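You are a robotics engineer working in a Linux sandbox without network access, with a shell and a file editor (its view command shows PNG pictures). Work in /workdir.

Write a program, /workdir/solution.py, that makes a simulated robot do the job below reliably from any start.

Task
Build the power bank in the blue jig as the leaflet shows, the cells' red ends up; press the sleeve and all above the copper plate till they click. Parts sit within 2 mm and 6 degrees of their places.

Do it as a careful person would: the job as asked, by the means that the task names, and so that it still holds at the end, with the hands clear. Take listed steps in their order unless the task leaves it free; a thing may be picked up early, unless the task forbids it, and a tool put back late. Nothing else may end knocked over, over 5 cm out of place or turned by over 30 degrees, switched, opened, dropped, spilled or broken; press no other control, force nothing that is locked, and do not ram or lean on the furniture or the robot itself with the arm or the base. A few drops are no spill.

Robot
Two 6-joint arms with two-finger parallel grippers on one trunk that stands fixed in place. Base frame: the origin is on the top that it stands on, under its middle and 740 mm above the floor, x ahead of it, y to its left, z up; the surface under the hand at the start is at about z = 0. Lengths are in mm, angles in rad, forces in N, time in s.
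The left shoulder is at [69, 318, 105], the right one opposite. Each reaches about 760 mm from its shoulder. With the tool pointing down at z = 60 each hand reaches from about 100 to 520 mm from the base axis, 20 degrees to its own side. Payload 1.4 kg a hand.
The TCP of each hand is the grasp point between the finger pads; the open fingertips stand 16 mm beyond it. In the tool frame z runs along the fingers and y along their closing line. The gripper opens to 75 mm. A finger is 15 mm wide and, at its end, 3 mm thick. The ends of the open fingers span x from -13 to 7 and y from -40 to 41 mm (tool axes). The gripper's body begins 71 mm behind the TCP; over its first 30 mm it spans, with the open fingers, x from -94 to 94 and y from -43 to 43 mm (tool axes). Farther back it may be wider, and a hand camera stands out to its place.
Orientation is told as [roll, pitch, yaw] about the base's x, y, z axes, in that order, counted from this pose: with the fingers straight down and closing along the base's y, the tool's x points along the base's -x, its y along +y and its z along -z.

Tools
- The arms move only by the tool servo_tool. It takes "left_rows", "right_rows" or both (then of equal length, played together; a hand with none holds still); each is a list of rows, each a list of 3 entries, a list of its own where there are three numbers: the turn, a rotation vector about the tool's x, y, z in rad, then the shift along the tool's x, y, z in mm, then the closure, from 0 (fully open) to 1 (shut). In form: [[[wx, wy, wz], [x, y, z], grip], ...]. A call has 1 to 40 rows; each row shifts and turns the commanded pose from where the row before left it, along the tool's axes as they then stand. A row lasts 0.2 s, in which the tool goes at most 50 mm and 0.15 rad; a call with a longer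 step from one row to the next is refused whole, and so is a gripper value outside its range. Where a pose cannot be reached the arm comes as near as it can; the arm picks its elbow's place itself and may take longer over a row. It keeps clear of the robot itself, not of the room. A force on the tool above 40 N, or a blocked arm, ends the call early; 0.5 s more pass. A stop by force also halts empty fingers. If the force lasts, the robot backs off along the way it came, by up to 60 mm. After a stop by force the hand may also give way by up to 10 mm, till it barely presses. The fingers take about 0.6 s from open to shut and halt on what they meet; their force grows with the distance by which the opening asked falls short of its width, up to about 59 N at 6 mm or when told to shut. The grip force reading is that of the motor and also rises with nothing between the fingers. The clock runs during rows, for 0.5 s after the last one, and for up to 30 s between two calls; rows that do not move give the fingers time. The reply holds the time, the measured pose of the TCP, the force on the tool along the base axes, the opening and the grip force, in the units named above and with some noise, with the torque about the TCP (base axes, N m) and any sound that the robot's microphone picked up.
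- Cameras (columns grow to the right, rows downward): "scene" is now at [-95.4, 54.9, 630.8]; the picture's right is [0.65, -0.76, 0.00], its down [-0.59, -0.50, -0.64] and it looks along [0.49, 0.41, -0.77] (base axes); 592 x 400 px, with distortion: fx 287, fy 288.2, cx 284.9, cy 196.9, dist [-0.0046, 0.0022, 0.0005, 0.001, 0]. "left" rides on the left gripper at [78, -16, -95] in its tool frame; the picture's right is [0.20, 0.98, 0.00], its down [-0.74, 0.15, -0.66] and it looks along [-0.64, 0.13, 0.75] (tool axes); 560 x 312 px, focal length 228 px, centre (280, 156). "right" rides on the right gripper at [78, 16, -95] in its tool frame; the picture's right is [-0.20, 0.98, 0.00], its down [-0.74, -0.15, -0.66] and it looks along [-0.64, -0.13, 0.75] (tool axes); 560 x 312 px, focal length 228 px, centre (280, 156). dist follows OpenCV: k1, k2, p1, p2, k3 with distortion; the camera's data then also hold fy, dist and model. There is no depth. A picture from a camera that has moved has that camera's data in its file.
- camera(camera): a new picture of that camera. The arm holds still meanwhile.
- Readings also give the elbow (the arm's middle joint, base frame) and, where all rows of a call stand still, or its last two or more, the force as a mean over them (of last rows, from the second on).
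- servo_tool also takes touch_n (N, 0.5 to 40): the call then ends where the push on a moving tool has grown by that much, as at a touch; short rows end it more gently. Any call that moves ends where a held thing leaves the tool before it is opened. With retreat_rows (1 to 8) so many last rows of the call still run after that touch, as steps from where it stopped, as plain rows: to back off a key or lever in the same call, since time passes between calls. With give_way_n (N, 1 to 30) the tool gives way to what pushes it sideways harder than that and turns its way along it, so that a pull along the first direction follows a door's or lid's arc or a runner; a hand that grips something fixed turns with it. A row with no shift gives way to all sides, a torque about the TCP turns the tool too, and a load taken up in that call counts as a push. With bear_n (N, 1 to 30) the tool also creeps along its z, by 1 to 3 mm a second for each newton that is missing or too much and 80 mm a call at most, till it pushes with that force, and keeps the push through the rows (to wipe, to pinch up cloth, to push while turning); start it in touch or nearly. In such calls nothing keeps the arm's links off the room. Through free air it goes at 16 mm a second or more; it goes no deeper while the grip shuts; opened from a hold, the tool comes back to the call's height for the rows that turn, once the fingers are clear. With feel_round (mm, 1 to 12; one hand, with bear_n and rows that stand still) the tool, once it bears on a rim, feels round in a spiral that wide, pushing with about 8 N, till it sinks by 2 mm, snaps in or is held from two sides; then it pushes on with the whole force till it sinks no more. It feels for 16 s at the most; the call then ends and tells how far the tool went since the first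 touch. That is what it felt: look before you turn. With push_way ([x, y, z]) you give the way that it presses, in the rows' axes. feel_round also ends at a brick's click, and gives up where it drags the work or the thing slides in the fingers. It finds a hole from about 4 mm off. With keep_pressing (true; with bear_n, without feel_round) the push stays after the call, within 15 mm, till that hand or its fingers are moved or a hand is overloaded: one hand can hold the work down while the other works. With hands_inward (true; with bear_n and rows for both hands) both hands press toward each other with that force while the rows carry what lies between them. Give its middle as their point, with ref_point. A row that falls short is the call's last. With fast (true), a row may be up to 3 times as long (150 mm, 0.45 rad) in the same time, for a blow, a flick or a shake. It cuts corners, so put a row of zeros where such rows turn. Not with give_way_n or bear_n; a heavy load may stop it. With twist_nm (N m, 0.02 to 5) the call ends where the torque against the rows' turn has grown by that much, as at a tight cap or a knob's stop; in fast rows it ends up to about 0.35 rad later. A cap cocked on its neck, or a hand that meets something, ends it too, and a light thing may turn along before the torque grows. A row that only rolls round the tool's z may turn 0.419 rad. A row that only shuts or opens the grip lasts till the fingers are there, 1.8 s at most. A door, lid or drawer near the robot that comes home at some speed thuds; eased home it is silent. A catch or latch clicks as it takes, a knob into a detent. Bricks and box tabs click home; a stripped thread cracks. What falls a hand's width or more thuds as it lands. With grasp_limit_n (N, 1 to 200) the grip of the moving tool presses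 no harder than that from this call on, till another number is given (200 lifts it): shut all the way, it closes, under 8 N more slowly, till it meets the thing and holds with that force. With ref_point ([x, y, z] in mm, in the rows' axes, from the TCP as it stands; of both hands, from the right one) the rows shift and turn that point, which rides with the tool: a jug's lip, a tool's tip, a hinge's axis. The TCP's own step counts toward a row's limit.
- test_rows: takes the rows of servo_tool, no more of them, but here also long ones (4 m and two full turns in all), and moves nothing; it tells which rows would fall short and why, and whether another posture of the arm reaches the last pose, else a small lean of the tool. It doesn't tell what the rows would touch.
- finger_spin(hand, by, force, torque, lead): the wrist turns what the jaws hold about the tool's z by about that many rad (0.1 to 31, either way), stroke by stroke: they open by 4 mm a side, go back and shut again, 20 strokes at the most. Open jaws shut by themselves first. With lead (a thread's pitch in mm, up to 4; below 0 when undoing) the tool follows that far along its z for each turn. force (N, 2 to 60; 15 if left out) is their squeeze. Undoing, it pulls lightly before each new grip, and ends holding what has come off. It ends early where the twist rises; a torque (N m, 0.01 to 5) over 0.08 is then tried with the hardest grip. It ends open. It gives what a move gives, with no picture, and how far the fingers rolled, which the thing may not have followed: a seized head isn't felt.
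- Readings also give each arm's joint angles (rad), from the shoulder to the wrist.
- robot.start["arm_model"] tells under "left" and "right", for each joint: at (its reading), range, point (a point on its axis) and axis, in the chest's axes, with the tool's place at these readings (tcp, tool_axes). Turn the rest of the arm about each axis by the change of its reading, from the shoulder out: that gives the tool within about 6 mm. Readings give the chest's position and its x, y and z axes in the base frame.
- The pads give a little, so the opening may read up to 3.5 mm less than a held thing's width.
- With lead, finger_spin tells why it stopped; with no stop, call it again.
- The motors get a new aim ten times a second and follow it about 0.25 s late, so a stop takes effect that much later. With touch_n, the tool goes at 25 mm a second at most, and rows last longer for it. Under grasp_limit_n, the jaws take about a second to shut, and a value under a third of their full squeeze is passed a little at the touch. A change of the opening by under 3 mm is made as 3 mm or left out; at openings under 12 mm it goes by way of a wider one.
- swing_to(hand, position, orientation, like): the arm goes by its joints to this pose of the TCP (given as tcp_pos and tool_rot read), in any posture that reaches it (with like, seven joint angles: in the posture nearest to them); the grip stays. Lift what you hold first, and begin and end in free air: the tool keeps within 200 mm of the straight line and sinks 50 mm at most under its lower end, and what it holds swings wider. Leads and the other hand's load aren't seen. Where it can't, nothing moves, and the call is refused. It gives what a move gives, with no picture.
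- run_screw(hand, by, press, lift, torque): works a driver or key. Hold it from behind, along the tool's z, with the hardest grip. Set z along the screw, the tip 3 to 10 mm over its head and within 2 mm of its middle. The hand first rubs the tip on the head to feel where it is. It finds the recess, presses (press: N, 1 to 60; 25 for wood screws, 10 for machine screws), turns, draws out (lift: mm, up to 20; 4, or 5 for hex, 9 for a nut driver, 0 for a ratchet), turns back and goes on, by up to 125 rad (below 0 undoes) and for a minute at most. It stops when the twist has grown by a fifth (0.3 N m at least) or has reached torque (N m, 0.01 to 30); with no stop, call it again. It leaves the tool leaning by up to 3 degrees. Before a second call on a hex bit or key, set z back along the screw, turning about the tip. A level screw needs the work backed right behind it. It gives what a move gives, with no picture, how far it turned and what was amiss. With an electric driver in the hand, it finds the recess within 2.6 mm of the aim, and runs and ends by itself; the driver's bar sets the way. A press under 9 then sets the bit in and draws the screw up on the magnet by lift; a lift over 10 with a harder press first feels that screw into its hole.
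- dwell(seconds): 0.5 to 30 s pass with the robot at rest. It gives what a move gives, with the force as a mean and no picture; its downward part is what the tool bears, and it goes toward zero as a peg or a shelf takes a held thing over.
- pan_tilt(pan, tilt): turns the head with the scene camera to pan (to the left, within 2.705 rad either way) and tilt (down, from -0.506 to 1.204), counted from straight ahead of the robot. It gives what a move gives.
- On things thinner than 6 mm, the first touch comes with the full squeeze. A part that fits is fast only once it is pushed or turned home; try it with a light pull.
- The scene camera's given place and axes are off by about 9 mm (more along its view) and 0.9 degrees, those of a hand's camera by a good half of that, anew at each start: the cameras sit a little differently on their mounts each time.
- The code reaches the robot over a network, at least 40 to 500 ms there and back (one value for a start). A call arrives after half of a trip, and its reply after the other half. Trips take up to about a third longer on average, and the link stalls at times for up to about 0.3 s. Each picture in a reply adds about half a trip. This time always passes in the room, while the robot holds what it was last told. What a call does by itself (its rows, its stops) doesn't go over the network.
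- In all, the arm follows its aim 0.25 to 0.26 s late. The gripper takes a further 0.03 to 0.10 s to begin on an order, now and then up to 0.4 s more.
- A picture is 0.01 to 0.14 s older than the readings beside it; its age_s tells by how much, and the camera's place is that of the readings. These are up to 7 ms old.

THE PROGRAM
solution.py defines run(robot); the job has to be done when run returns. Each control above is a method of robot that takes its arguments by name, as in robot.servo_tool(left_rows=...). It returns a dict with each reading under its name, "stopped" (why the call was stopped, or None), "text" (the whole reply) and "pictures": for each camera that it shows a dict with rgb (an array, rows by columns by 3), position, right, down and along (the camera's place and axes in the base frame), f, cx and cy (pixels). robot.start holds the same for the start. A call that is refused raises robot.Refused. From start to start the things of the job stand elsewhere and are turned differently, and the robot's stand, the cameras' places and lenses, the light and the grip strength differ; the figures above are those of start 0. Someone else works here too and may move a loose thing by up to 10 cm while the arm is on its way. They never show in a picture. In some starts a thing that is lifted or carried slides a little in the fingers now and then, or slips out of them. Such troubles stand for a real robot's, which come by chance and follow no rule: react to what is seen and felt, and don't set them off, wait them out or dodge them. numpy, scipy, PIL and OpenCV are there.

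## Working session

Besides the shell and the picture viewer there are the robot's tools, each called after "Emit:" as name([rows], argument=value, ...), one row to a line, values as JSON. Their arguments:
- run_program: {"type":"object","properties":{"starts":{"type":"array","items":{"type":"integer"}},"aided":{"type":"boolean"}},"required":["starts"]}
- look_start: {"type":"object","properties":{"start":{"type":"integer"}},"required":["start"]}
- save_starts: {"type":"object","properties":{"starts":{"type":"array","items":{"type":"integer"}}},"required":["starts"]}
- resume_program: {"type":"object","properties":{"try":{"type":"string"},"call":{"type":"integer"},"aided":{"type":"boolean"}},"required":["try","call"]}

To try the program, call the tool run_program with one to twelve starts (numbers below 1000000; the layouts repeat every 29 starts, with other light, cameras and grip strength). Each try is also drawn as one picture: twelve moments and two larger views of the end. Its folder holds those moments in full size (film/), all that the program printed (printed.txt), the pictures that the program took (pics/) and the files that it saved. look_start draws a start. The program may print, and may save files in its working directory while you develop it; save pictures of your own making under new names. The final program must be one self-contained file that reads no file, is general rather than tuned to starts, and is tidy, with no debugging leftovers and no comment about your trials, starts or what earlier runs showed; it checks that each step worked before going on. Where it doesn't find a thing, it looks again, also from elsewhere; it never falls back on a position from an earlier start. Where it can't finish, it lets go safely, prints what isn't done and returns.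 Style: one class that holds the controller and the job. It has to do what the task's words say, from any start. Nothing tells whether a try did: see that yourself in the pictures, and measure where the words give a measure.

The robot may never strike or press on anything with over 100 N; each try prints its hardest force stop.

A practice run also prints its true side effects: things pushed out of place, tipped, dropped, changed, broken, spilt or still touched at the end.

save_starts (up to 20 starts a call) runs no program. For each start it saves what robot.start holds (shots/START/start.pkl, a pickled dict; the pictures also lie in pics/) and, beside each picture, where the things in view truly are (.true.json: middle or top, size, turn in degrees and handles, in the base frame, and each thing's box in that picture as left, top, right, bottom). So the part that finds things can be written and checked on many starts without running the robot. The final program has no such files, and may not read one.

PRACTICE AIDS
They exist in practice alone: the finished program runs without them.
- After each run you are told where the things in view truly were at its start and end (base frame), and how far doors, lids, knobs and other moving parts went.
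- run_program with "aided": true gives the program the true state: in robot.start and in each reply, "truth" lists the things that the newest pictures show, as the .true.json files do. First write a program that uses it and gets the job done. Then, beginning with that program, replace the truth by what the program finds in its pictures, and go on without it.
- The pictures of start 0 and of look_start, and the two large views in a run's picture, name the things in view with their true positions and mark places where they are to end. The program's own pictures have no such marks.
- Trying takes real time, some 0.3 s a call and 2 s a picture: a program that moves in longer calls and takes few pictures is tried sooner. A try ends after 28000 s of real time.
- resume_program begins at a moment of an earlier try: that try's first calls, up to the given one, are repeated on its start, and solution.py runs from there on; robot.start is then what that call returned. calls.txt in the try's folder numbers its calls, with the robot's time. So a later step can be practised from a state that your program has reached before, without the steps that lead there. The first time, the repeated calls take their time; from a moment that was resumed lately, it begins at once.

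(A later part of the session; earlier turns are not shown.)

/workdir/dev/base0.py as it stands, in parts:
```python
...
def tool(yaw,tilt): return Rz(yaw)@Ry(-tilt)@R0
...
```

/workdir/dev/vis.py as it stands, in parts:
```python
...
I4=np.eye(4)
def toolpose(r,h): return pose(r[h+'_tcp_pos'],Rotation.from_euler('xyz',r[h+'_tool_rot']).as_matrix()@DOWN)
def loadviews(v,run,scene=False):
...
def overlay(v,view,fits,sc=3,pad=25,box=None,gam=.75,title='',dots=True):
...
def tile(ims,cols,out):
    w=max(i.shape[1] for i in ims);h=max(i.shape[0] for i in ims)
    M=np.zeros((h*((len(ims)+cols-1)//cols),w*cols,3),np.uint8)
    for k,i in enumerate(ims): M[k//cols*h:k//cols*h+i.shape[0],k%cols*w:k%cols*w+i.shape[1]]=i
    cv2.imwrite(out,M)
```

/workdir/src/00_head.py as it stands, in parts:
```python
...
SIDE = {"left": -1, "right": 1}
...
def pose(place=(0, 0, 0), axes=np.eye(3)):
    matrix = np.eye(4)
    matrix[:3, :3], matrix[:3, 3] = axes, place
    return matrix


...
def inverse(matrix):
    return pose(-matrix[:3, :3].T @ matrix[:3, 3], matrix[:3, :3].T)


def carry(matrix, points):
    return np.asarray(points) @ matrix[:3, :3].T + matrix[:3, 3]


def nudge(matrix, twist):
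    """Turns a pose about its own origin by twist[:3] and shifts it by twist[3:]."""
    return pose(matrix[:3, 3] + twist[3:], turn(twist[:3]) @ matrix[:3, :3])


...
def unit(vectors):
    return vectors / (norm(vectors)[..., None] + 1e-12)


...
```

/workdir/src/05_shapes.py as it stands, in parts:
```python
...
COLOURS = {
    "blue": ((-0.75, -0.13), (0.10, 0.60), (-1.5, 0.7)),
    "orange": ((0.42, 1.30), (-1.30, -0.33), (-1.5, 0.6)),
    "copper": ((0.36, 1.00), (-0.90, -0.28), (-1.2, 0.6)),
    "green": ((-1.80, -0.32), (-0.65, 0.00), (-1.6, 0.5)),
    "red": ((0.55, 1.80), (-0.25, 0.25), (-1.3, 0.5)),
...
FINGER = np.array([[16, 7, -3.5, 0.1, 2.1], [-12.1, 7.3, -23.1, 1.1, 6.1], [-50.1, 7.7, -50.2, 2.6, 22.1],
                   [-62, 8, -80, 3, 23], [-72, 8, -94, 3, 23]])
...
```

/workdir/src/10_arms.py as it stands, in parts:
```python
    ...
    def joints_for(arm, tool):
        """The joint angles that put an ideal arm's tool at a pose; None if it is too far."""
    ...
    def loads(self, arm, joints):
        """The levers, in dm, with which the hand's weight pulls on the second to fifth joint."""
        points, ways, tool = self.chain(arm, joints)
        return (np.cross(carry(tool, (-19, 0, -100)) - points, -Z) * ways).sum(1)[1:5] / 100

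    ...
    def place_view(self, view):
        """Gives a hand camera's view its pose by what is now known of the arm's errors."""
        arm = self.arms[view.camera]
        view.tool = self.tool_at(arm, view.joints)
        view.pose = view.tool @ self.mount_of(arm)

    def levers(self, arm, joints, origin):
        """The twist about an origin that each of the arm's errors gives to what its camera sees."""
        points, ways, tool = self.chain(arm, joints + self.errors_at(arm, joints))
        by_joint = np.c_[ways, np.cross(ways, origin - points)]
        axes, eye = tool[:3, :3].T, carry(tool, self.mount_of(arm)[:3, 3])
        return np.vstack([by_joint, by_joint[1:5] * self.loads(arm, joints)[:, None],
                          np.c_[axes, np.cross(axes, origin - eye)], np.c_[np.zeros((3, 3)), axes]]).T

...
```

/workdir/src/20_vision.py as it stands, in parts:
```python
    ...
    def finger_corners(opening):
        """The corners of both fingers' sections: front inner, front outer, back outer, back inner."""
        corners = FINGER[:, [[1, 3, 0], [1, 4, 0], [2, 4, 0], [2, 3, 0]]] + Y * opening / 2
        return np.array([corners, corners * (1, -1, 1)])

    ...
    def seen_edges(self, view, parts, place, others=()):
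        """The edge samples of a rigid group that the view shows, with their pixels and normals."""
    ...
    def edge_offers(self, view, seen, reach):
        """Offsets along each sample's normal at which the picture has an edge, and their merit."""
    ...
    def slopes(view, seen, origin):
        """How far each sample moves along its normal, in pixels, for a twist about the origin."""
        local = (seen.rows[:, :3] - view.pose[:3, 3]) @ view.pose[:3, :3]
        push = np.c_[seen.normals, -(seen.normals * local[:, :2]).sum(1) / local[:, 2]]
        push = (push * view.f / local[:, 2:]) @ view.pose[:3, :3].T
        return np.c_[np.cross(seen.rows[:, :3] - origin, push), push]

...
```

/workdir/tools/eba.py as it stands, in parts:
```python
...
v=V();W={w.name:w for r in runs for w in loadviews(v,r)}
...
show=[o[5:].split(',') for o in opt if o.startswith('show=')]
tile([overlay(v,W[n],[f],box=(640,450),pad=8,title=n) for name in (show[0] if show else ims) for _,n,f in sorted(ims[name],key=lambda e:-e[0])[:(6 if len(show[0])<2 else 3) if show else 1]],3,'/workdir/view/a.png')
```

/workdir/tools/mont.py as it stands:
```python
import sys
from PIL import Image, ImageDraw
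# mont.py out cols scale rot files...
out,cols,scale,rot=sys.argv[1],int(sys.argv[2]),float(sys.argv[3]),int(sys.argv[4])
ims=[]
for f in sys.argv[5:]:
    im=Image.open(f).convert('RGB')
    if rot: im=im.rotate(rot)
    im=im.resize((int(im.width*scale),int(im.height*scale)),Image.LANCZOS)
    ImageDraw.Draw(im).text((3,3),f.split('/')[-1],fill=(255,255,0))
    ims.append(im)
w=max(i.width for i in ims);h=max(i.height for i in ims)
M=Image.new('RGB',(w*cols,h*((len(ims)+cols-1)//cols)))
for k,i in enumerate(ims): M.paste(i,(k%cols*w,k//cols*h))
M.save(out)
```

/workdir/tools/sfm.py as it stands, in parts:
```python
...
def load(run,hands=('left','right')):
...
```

```bash
cd /workdir && cat >> tools/eba.py <<'EOF'
if 'dump' in opt:
    out={}
    for n in names:
        w=W[n];arm=v.arms[w.camera];out[n]=(w.camera,w.joints,np.linalg.solve(v.levers(arm,w.joints,w.o)[:,:6],dl[n]),dl[n],v.loads(arm,w.joints),sum(m==n for m,_ in pairs))
    pickle.dump(out,open('/tmp/dl.pkl','wb'))
EOF
python3 tools/eba.py dev/eba11b.pkl dump quick | head -1; python3 - <<'EOF'
exec(open('/workdir/dev/vis.py').read())
o=pickle.load(open('/tmp/dl.pkl','rb'));v=V()
D={}
for run in ('006_start11','007_start11'):
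    L=pickle.load(open(f'/workdir/runs/{run}/log.pkl','rb'))
    names=[os.path.basename(n)[:-4] for n in sorted(glob.glob(f'/workdir/runs/{run}/pics/*.png')) if '000_' not in n]
    q={h:v.joints_for(v.arms[h],toolpose(L[0][2],h)) for h in SIDE};y={h:np.zeros(6) for h in SIDE}
    for n,k,r in L:
        if 'clock' in r:
            for h in SIDE:
                qq=v.joints_for(v.arms[h],toolpose(r,h));y[h]=np.clip(y[h]+(qq-q[h])/np.radians(.5),-1,1);q[h]=qq
        if n=='camera':
            for h in r['pictures']:
                nm=run[:3]+'/'+names.pop(0)
                if h!='scene': D[nm]=y[h].copy()
for h in SIDE:
    N=[n for n in o if o[n][0]==h];E=np.degrees([o[n][2] for n in N]);S=np.array([D[n] for n in N]);Q=np.array([o[n][1] for n in N])
    print(h,len(N),'sd',E.std(0))
    for j in range(6):
        A=np.c_[np.ones(len(N)),S[:,j],Q[:,j]-Q[:,j].mean(),(Q[:,j]-Q[:,j].mean())**2];c=np.linalg.lstsq(A,E[:,j],rcond=None)[0];print(j,c.round(3),(E[:,j]-A@c).std().round(3))
EOF
```

```text
bias -0.09 n 43647 rms 0.323 dl [0.1  0.1  0.12] [0.47 0.45 0.45]
left 51 sd [0.11 0.1  0.1  0.12 0.1  0.07]
0 [ 0.01 -0.08  0.1   0.05] 0.071
1 [ 0.01 -0.02  0.14 -0.07] 0.095
2 [-0.02 -0.04  0.1   0.14] 0.095
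3 [ 0.02 -0.03  0.03 -0.28] 0.113
4 [ 0.01 -0.02  0.14 -0.24] 0.102
5 [-0.   -0.   -0.02  0.  ] 0.073
right 30 sd [0.09 0.07 0.07 0.08 0.09 0.1 ]
0 [ 0.01 -0.06  0.02  0.12] 0.065
1 [ 0.   -0.02  0.09 -0.06] 0.066
2 [-0.01  0.01  0.07 -0.02] 0.062
3 [ 0.01 -0.04  0.16 -0.12] 0.072
4 [ 0.01 -0.03 -0.14  1.24] 0.078
5 [-0.04  0.02 -0.07  0.26] 0.089
```

```bash
cd /workdir && cat > tools/fingerfit.py <<'EOF'
exec(open('/workdir/dev/vis.py').read())
v=V();W=loadviews(v,'006_start11')[::3]+[w for w in loadviews(v,'008_start11') if w.camera=='left' and int(w.name[4:7]) in (28,31,35,38,41,88,96)]
errs=pickle.load(open('/workdir/dev/eba11b.pkl','rb'))[1]
for h in errs: v.arms[h].errors=errs[h].copy()
Fg=np.array([[13.5,7.3,-3.5,0.3,2.1],[-13,7.5,-23,1.1,6.1],[-50,7.7,-50,2.6,22.1]]);F0=Fg.copy();sh={h:np.zeros(6) for h in SIDE}
def rows(Fg,w):
    FINGER[:3]=Fg;out=[];eye=carry(inverse(w.tool),w.pose[:3,3])
    for sg,corners in zip((1,-1),v.finger_corners(w.opening)):
        pad=sg*eye[1]<w.opening/2-6
        if not pad and sg*eye[1]<w.opening/2+3: pad=None
        line=corners[[2,1,0,0,0,1,2],[1,1,1,0,3,3,3]] if pad else corners[[2,1,0,0,1],[1,1,1,0,0]] if pad is False else corners[[2,1,0,0],[1,1,1,0]]
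        for first,second,count in zip(line,line[1:],(10,14,4,8,14,8)):
            p=first+(np.arange(count)[:,None]+.5)/count*(second-first)
            out.append(np.c_[p,np.tile(np.r_[unit(second-first),corners[1].mean(0)-(first+second)/2,list(COLOURS).index('finger'),1,0],(count,1))])
    return np.vstack(out)
for width in (3,3,2,2,1.5,1,1,.7,.7,.5):
    H=np.zeros((27,27));g=np.zeros(27);fits=[]
    for w in W:
        v.place_view(w);R=rows(Fg,w);v.finger_edges=lambda o:R.copy();k=list(SIDE).index(w.camera)
        T=w.tool@nudge(I4,sh[w.camera]);R[:,11]=np.arange(len(R));seen=v.seen_edges(w,[('fingers',I4)],T)
        off,mer=v.edge_offers(w,seen,np.ceil(2*width+1));pull=mer*np.exp(-.5*(off/width)**2);b=np.arange(len(pull)),pull.argmax(1);off,pull=off[b],pull[b]
        S=v.slopes(w,seen,T[:3,3]);S=np.c_[S[:,:3]@T[:3,:3],S[:,3:]@T[:3,:3]];idx=seen.rows[:,11].astype(int)
        J=np.zeros((len(off),27));J[:,15+6*k:][:,:6]=S
        for i in range(15): J[:,i]=((rows(Fg+np.eye(15)[i].reshape(3,5),w)-R)[idx,:3]*S[:,3:]).sum(1)
        H+=J.T*pull@J/.3;g+=J.T@(pull*off)/.3;fits.append(Record(seen=seen,pull=pull,count=1,off=off))
    pr=np.r_[[2]*15,[.003,.003,.006,.5,1,.7]*2]**-2.;d=np.linalg.solve(H+np.diag(pr),g+pr*np.r_[(F0-Fg).ravel(),-sh['left'],-sh['right']])
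    Fg+=d[:15].reshape(3,5);sh['left']+=d[15:21];sh['right']+=d[21:]
print(Fg,[(np.degrees(s[:3]),s[3:]) for s in sh.values()],np.concatenate([f.off[f.pull>.2] for f in fits]).std())
tile([overlay(v,w,[f],box=(640,450),pad=8,title=w.name) for w,f in list(zip(W,fits))[-9:]],3,'/workdir/view/a.png')
EOF
python3 tools/fingerfit.py
```

```text
[[ 14.18   6.98  -4.92  -0.06   2.77]
 [-12.27   6.89 -28.16   0.69   7.56]
 [-43.84   7.05 -57.32   2.98  20.6 ]] [(array([-0.14,  0.17,  0.09]), array([-0.85, -0.64,  0.09])), (array([ 0.04, -0.02, -0.16]), array([-0.12,  1.33,  0.84]))] 0.19450024443343944
```

View /workdir/view/a.png

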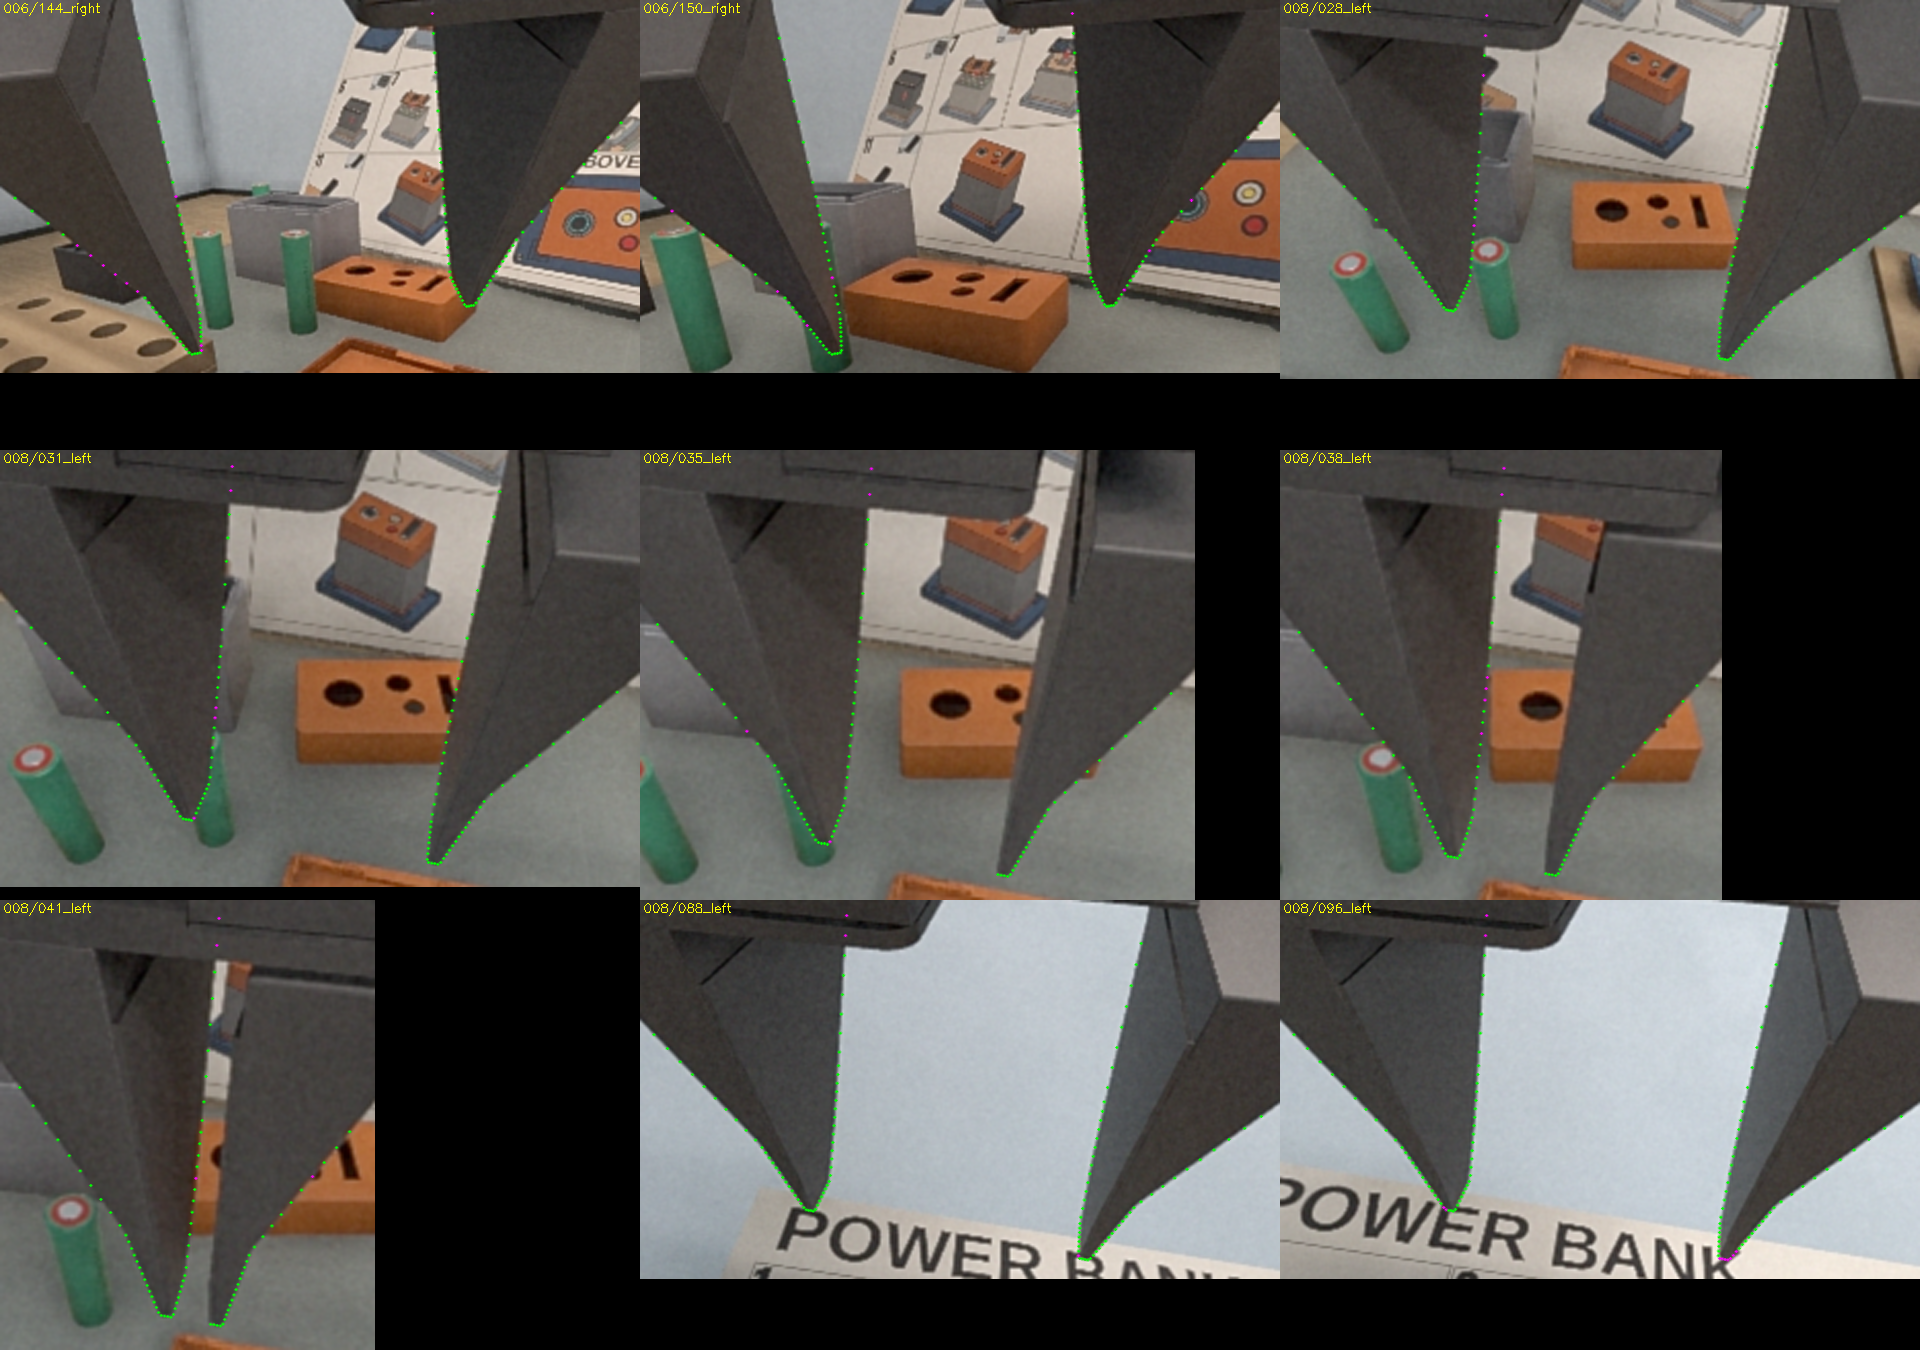

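```bash
cd /workdir && python3 tools/mont.py view/a.png 3 1.08 0 shots/28/pics/000_scene.png shots/25/pics/000_scene.png shots/17/pics/000_scene.png shots/4/pics/000_scene.png shots/19/pics/000_scene.png shots/7/pics/000_scene.png
```

```text
(no output)
```

View /workdir/view/a.png

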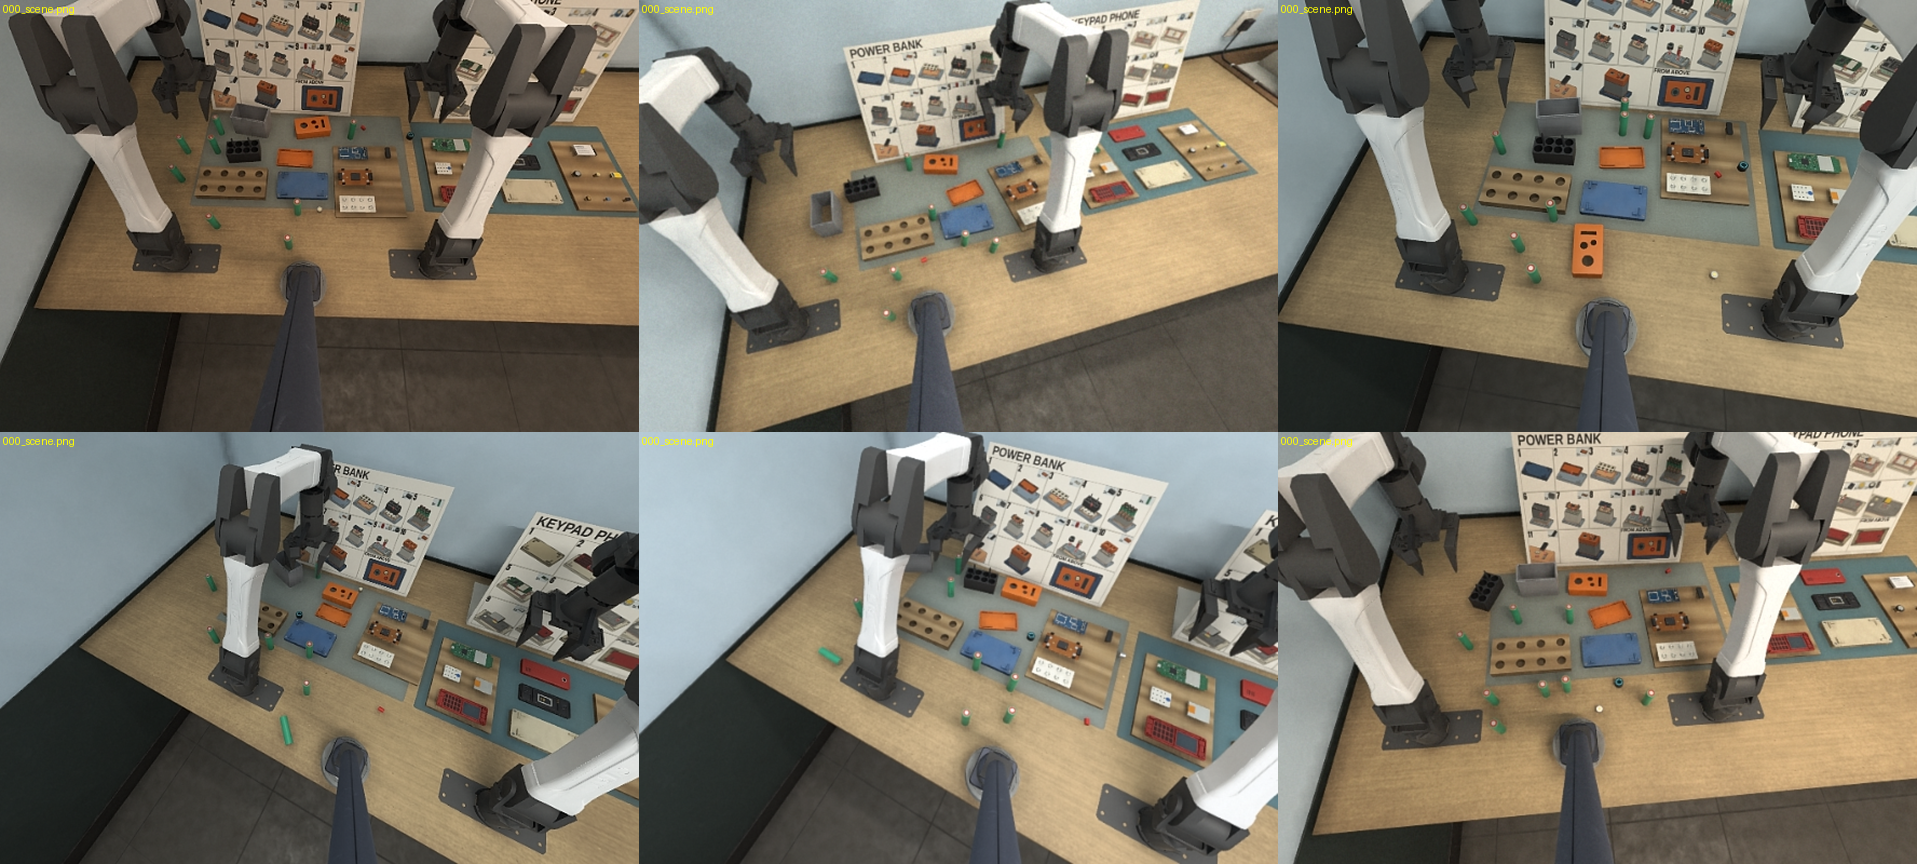

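```bash
cd /workdir; ls; ls src dev tools runs; wc -l src/*
```

```text
dev
pics
runs
shots
solution.py
src
start0
tools
view
dev:
ba11.pkl
base0.py
eba11.pkl
eba11b.pkl
exp_motion.py
mask_left.png
mask_right.png
sfm11.pkl
sfm12.pkl
sfm16.pkl
vis.py

runs:
002_start1
004_start11
005_start11
006_start11
007_start11
007_start12
007_start16
008_start11
009_start11
009_start41

src:
00_head.py
05_shapes.py
10_arms.py
20_vision.py

tools:
armfit.py
ba2.py
crop.py
eba.py
eba0.py
fingerfit.py
fingermask.py
kin0.py
mont.py
ortho.py
sfm.py
truths.py
   97 src/00_head.py
   66 src/05_shapes.py
  126 src/10_arms.py
  303 src/20_vision.py
  592 total
```

```bash
cd /workdir; cat src/00_head.py src/05_shapes.py src/10_arms.py
```

```text
"""Builds the power bank in the blue jig, as its leaflet shows.

The arms' readings are some degrees off, so the program first calibrates each arm on
pictures of the jig. From then on it finds every part by fitting a model of its edges
to the hand camera's picture, and guides part and seat together by the same means.
Lengths are in mm, angles in rad, poses are 4 x 4 matrices in the base frame.
"""
import itertools
from types import SimpleNamespace as Record

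import cv2
import numpy as np
from scipy.spatial.transform import Rotation

X, Y, Z = np.eye(3)
DOWN = np.diag([-1.0, 1.0, -1.0])
SIDE = {"left": -1, "right": 1}
JOINT_LOW = np.array([-2.583, -1.535, 0.035, -1.535, 0.035, -2.059])
JOINT_HIGH = np.array([3.019, 2.059, 3.054, 1.535, 3.106, 2.059])
LINKS = np.array([[20, 0, 0], [0, 0, 264], [-60, 0, 245], [0, 0, 74], [0, 0, 0], [44, 0, 166.35]])
# An arm's errors: six joint offsets, four joints' sag under the hand, the camera's turn and shift.
ERROR_MEAN = np.r_[np.zeros(6), np.radians([0.05, 0.05, 0.5, 0.3]), np.zeros(6)]
ERROR_SPREAD = np.r_[np.radians([1.5] * 6 + [0.1, 0.1, 0.3, 0.3] + [0.5] * 3), 5, 5, 5]
JOINT_PLAY = np.radians([0.12, 0.05, 0.05, 0.08, 0.08, 0.1])


def turn(vector):
    return cv2.Rodrigues(np.asarray(vector, float))[0]


def turn_of(matrix):
    return Rotation.from_matrix(matrix[:3, :3]).as_rotvec()


def pose(place=(0, 0, 0), axes=np.eye(3)):
    matrix = np.eye(4)
    matrix[:3, :3], matrix[:3, 3] = axes, place
    return matrix


def flat(x, y, z=0.0, yaw=0.0):
    return pose((x, y, z), turn(Z * yaw))


def inverse(matrix):
    return pose(-matrix[:3, :3].T @ matrix[:3, 3], matrix[:3, :3].T)


def carry(matrix, points):
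    return np.asarray(points) @ matrix[:3, :3].T + matrix[:3, 3]


def nudge(matrix, twist):
    """Turns a pose about its own origin by twist[:3] and shifts it by twist[3:]."""
    return pose(matrix[:3, 3] + twist[3:], turn(twist[:3]) @ matrix[:3, :3])


def gap(first, second):
    """The twist that nudges the first pose onto the second."""
    return np.r_[turn_of(second[:3, :3] @ first[:3, :3].T), second[:3, 3] - first[:3, 3]]


def yaw_of(matrix):
    return np.arctan2(matrix[1, 0], matrix[0, 0])


def wrap(angle, period=2 * np.pi):
    return (angle + period / 2) % period - period / 2


def norm(vectors):
    return np.linalg.norm(vectors, axis=-1)


def unit(vectors):
    return vectors / (norm(vectors)[..., None] + 1e-12)


def spread(tilt, yaw, across, height):
    """Covariance of a twist, from standard deviations in degrees and mm."""
    return np.diag(np.r_[np.radians([tilt, tilt, yaw]), across, across, height] ** 2)


def block(colour, length, width, low, high, x=0.0, y=0.0, corner=0.0, kind="solid"):
    """One layer of a shape: a rounded rectangle that is solid, a hole or only a mark."""
    return Record(colour=colour, length=length, width=width, low=low, high=high, x=x, y=y,
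                  corner=corner, kind=kind)


def disc(colour, diameter, low, high, x=0.0, y=0.0, kind="solid"):
    return block(colour, diameter, diameter, low, high, x, y, diameter / 2, kind)


def mirrored(x, y):
    return sorted({(a * x, b * y) for a in (-1, 1) for b in (-1, 1)})


# Colours as ranges of log(red / green), log(blue / green) and log brightness against the table.
COLOURS = {
    "blue": ((-0.75, -0.13), (0.10, 0.60), (-1.5, 0.7)),
    "orange": ((0.42, 1.30), (-1.30, -0.33), (-1.5, 0.6)),
    "copper": ((0.36, 1.00), (-0.90, -0.28), (-1.2, 0.6)),
    "green": ((-1.80, -0.32), (-0.65, 0.00), (-1.6, 0.5)),
    "red": ((0.55, 1.80), (-0.25, 0.25), (-1.3, 0.5)),
    "cyan": ((-1.20, -0.25), (-0.02, 0.30), (-0.6, 1.0)),
    "black": ((-0.15, 0.22), (-0.22, 0.20), (-3.0, -0.55)),
    "grey": ((-0.03, 0.12), (-0.04, 0.14), (-1.4, 0.6)),
    "white": ((-0.08, 0.15), (-0.18, 0.08), (0.25, 1.5)),
    "steel": ((-0.12, 0.20), (-0.22, 0.12), (-0.8, 1.5)),
    "yellow": ((0.05, 0.35), (-1.00, -0.38), (-0.6, 1.0)),
    "wood": ((0.10, 0.32), (-0.48, -0.18), (-1.0, 0.6)),
    "finger": ((-0.20, 0.35), (-0.30, 0.20), (-3.0, -0.40)),
}
COLOUR_TABLE = np.array(list(COLOURS.values()))
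GRID = 4  # cells of a height map to the mm
SPACING = 1.6  # between the samples of an edge
EDGE = 0.07  # the contrast at which an edge counts by half

# A finger's sections from the tip up: z, front x, back x, inner and outer y from the pad's plane.
FINGER = np.array([[16, 7, -3.5, 0.1, 2.1], [-12.1, 7.3, -23.1, 1.1, 6.1], [-50.1, 7.7, -50.2, 2.6, 22.1],
                   [-62, 8, -80, 3, 23], [-72, 8, -94, 3, 23]])

# Each shape stands on z = 0 with its length along x.
SHAPES = {
    "jig": [block("blue", 134.77, 78.03, 0, 10.67, corner=4.94)]
    + [block("blue", 16.19, 4.51, 10.67, 11.24, x, y) for x, y in mirrored(47.23, 31.21)]
    + [block("blue", 4.51, 16.83, 10.67, 11.24, x, y) for x, y in mirrored(53.19, 25.15)]
    + [disc("steel", 5.31, 11.79, 11.79, x, y, "mark") for x, y in mirrored(62.18, 33.17)],
    "bottom cap": [block("orange", 100, 56, 0, 5.76, corner=3.87),
                   block("orange", 94.63, 46.11, 1.38, 5.76, kind="hole")]
    + [block("orange", 2.25, 47.01, 5.76, 8.95, x, y) for x, y in mirrored(46.14, 0)]
    + [block("orange", 27.96, 2.25, 5.76, 8.95, x, y) for x, y in mirrored(30.80, 25.35)],
    "spring plate": [block("white", 88.84, 45.25, 0, 0.52, corner=2)]
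    + [disc("steel", 11.05, 1.48, 1.48, x, y, "mark") for x, y in mirrored(10.78, 10.77) + mirrored(32.37, 10.77)],
    "cell frame": [block("black", 89.12, 45.44, 0, 37.91, corner=1.30)]
    + [disc("black", 19.08, 0, 37.91, x, y, "hole") for x, y in mirrored(10.80, 10.81) + mirrored(32.46, 10.81)]
    + [disc("black", 4.88, 37.91, 71, x, y) for x, y in mirrored(21.63, 0)],
    "cell": [disc("green", 17.43, 0, 65), disc("red", 13.70, 65, 65, kind="mark")],
    "sleeve": [block("grey", 100, 56, 0, 62.59, corner=3.95), block("grey", 91.13, 45.56, 62.59, 64.58),
               block("grey", 91.19, 47.29, 0, 64.58, kind="hole")],
    "copper plate": [block("copper", 88.47, 44.53, 0, 1.24, corner=1), block("black", 23.79, 19.71, 1.24, 6.96)]
    + [disc("copper", 5.50, 0, 1.24, x, y, "hole") for x, y in mirrored(21.46, 0)]
    + [disc("steel", 6.90, 1.21, 1.21, x, y, "mark") for x, y in mirrored(32.25, 10.72)]
    + [block("black", 5.38, 19.97, 1.24, 6.96, x, y) for x, y in mirrored(37.77, 0)]
    + [block("black", 2.30, 19.97, 1.24, 8.92, x, y) for x, y in mirrored(42.82, 0)]
    + [block("black", 7.98, 2.30, 1.24, 8.92, x, y) for x, y in mirrored(32.03, 21.48)],
    "board": [block("blue", 80, 40, 0, 0.25, corner=2)]
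    + [block("steel", 22.94, 22.94, 0.25, 2.50, -25.25, 0), block("steel", 21.30, 21.30, 0.25, 2.50, -25.25, 0, kind="hole")]
    + [block("steel", 15.85, 15.85, 0.25, 2.50, 5.02, 8.03), block("steel", 14.38, 14.38, 0.25, 2.50, 5.02, 8.03, kind="hole")]
    + [block("steel", 12.92, 12.92, 0.25, 2.50, 10.95, -10.05), block("steel", 11.28, 11.28, 0.25, 2.50, 10.95, -10.05, kind="hole")]
    + [block("steel", 5.14, 12.78, 0.25, 9.10, 30.68, y) for y in (-8.00, 8.00)],
    "top cap": [block("orange", 100, 56, 0, 24.86, corner=3.69),
                disc("orange", 22.09, 25.57, 24.86, -25.19, 0, "hole"),
                disc("orange", 14.96, 25.57, 24.86, 5.06, 8.29, "hole"),
                disc("orange", 11.97, 25.57, 24.86, 11.15, -9.91, "hole"),
                block("orange", 8.16, 31.36, 25.57, 24.86, 30.81, 0, kind="hole")],
    "port cover": [block("black", 12.0, 38.0, 5.0, 8, corner=3.0)],
    "indicator": [disc("black", 20.02, 0, 12), disc("cyan", 14.20, 12, 12, kind="mark")],
    "torch": [disc("steel", 13.0, 0, 12), disc("yellow", 7.0, 12, 12, kind="mark")],
    "button": [disc("red", 10.0, 0, 14)],
}


    # ------------------------------------------------------------------ arms

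    @staticmethod
    def chain(arm, joints):
        """Where an arm's joints are, their axes, and the pose of its tool."""
        side = SIDE[arm.name]
        place, axes, points, ways = np.array([60.0, -300 * side, 105]), np.eye(3), [], []
        for angle, axis, link in zip(joints - (0, 0, 0, 0, np.pi / 2, 0),
                                     (side * Z, Y, Y, Y, side * X, side * Z), LINKS):
            points.append(place)
            ways.append(axes @ axis)
            axes = axes @ turn(axis * angle)
            place = place + axes @ link
        return np.array(points), np.array(ways), pose(place, axes)

    @staticmethod
    def joints_for(arm, tool):
        """The joint angles that put an ideal arm's tool at a pose; None if it is too far."""
        side = SIDE[arm.name]
        wrist = tool[:3, 3] - tool[:3, :3] @ LINKS[5] - (60, -300 * side, 105)
        heading = np.arctan2(wrist[1], wrist[0])
        axes = turn(-Z * heading) @ tool[:3, :3]
        pitch = np.arctan2(axes[0, 2], axes[2, 2]) % (2 * np.pi)
        out, up = norm(wrist[:2]) - 20 - 74 * np.sin(pitch), wrist[2] - 74 * np.cos(pitch)
        upper, fore = norm(LINKS[1:3])
        cosine = (out ** 2 + up ** 2 - upper ** 2 - fore ** 2) / (2 * upper * fore)
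        if abs(cosine) > 1:
            return None
        bend = np.arccos(cosine)
        shoulder = np.arctan2(out, up) - np.arctan2(fore * np.sin(bend), upper + fore * cosine)
        elbow = bend + np.arctan2(60, 245)
        return np.array([side * heading, shoulder, elbow, pitch - shoulder - elbow,
                         np.pi / 2 - side * np.arcsin(axes[1, 2]), side * np.arctan2(axes[1, 0], axes[1, 1])])

    def loads(self, arm, joints):
        """The levers, in dm, with which the hand's weight pulls on the second to fifth joint."""
        points, ways, tool = self.chain(arm, joints)
        return (np.cross(carry(tool, (-19, 0, -100)) - points, -Z) * ways).sum(1)[1:5] / 100

    def errors_at(self, arm, joints):
        return arm.errors[:6] + np.r_[0, arm.errors[6:10] * self.loads(arm, joints), 0]

    def tool_at(self, arm, joints):
        """The true pose of the tool at these readings."""
        return self.chain(arm, joints + self.errors_at(arm, joints))[2]

    def reach(self, arm, tool, margin=0.05):
        """The readings at which the tool truly has this pose; None beyond the joints' range."""
        true = self.joints_for(arm, tool)
        if true is None or (true < JOINT_LOW).any() or (true > JOINT_HIGH).any():
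            return None
        joints = true - self.errors_at(arm, true - arm.errors[:6])
        return joints if min((joints - JOINT_LOW).min(), (JOINT_HIGH - joints).min()) > margin else None

    @staticmethod
    def mount_of(arm):
        return nudge(arm.mount, arm.errors[10:])

    def place_view(self, view):
        """Gives a hand camera's view its pose by what is now known of the arm's errors."""
        arm = self.arms[view.camera]
        view.tool = self.tool_at(arm, view.joints)
        view.pose = view.tool @ self.mount_of(arm)

    def levers(self, arm, joints, origin):
        """The twist about an origin that each of the arm's errors gives to what its camera sees."""
        points, ways, tool = self.chain(arm, joints + self.errors_at(arm, joints))
        by_joint = np.c_[ways, np.cross(ways, origin - points)]
        axes, eye = tool[:3, :3].T, carry(tool, self.mount_of(arm)[:3, 3])
        return np.vstack([by_joint, by_joint[1:5] * self.loads(arm, joints)[:, None],
                          np.c_[axes, np.cross(axes, origin - eye)], np.c_[np.zeros((3, 3)), axes]]).T

    def play_in(self, arm, joints, origin):
        """The covariance of what no calibration explains, as a twist about an origin."""
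        levers = self.levers(arm, joints, origin)[:, :6] * JOINT_PLAY
        return levers @ levers.T + spread(0.1, 0.1, 0.3, 0.3)

    def doubt_in(self, view, origin):
        """How far off all that a view shows may be, as a twist about an origin."""
        if view.camera == "scene":
            return spread(1, 1, 10, 1)
        arm = self.arms[view.camera]
        levers = self.levers(arm, view.joints, origin)
        return levers @ arm.doubt @ levers.T + self.play_in(arm, view.joints, origin)

    def note(self, view, thing, found):
        """Keeps a fit of a thing that rests at a known height (or of the fingers) for calibration."""
        arm, place = self.arms[view.camera], found.pose
        doubt = np.linalg.inv(found.weight + np.linalg.inv(spread(30, 100, 100, 100)))
        doubt += self.play_in(arm, view.joints, place[:3, 3]) if thing else spread(0.3, 0.3, 0.3, 0.5)
        self.sightings.append(Record(arm=arm, joints=view.joints, thing=thing, weight=np.linalg.inv(doubt),
                                     local=inverse(view.pose) @ place))

    def calibrate(self, rounds=2):
        """Finds the arms' errors and the things' places that best explain all sightings."""
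        things = list({id(seen.thing): seen.thing for seen in self.sightings if seen.thing}.values())
        slot = {id(thing): 32 + 3 * index for index, thing in enumerate(things)}
        slot.update({id(arm): 16 * index for index, arm in enumerate(self.arms.values())})
        prior = np.r_[ERROR_SPREAD, ERROR_SPREAD, [1, 100, 100] * len(things)] ** -2.0
        for _ in range(rounds):
            normal = np.diag(prior)
            pull = prior * np.r_[np.ravel([ERROR_MEAN - arm.errors for arm in self.arms.values()]),
                                 np.zeros(3 * len(things))]
            for seen in self.sightings:
                tool = self.tool_at(seen.arm, seen.joints)
                place = tool @ self.mount_of(seen.arm) @ seen.local
                slopes = self.levers(seen.arm, seen.joints, place[:3, 3])
                columns = slot[id(seen.arm)] + np.arange(16)
                if seen.thing:
                    slopes = np.c_[slopes, -np.eye(6)[:, 2:5]]
                    columns = np.r_[columns, slot[id(seen.thing)] + np.arange(3)]
                else:
                    slopes[:, :10] = 0
                miss = gap(place, seen.thing.pose if seen.thing else tool)
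                seen.misfit = miss @ seen.weight @ miss
                weighed = slopes.T @ seen.weight / (1 + seen.misfit / 20)
                normal[np.ix_(columns, columns)] += weighed @ slopes
                pull[columns] += weighed @ miss
            doubt = np.linalg.inv(normal)
            step = doubt @ pull
            for arm in self.arms.values():
                own = slice(slot[id(arm)], slot[id(arm)] + 16)
                arm.errors, arm.doubt = arm.errors + step[own], doubt[own, own]
            for thing in things:
                thing.pose = nudge(thing.pose, np.r_[0, 0, step[slot[id(thing)]:][:3], 0])
```

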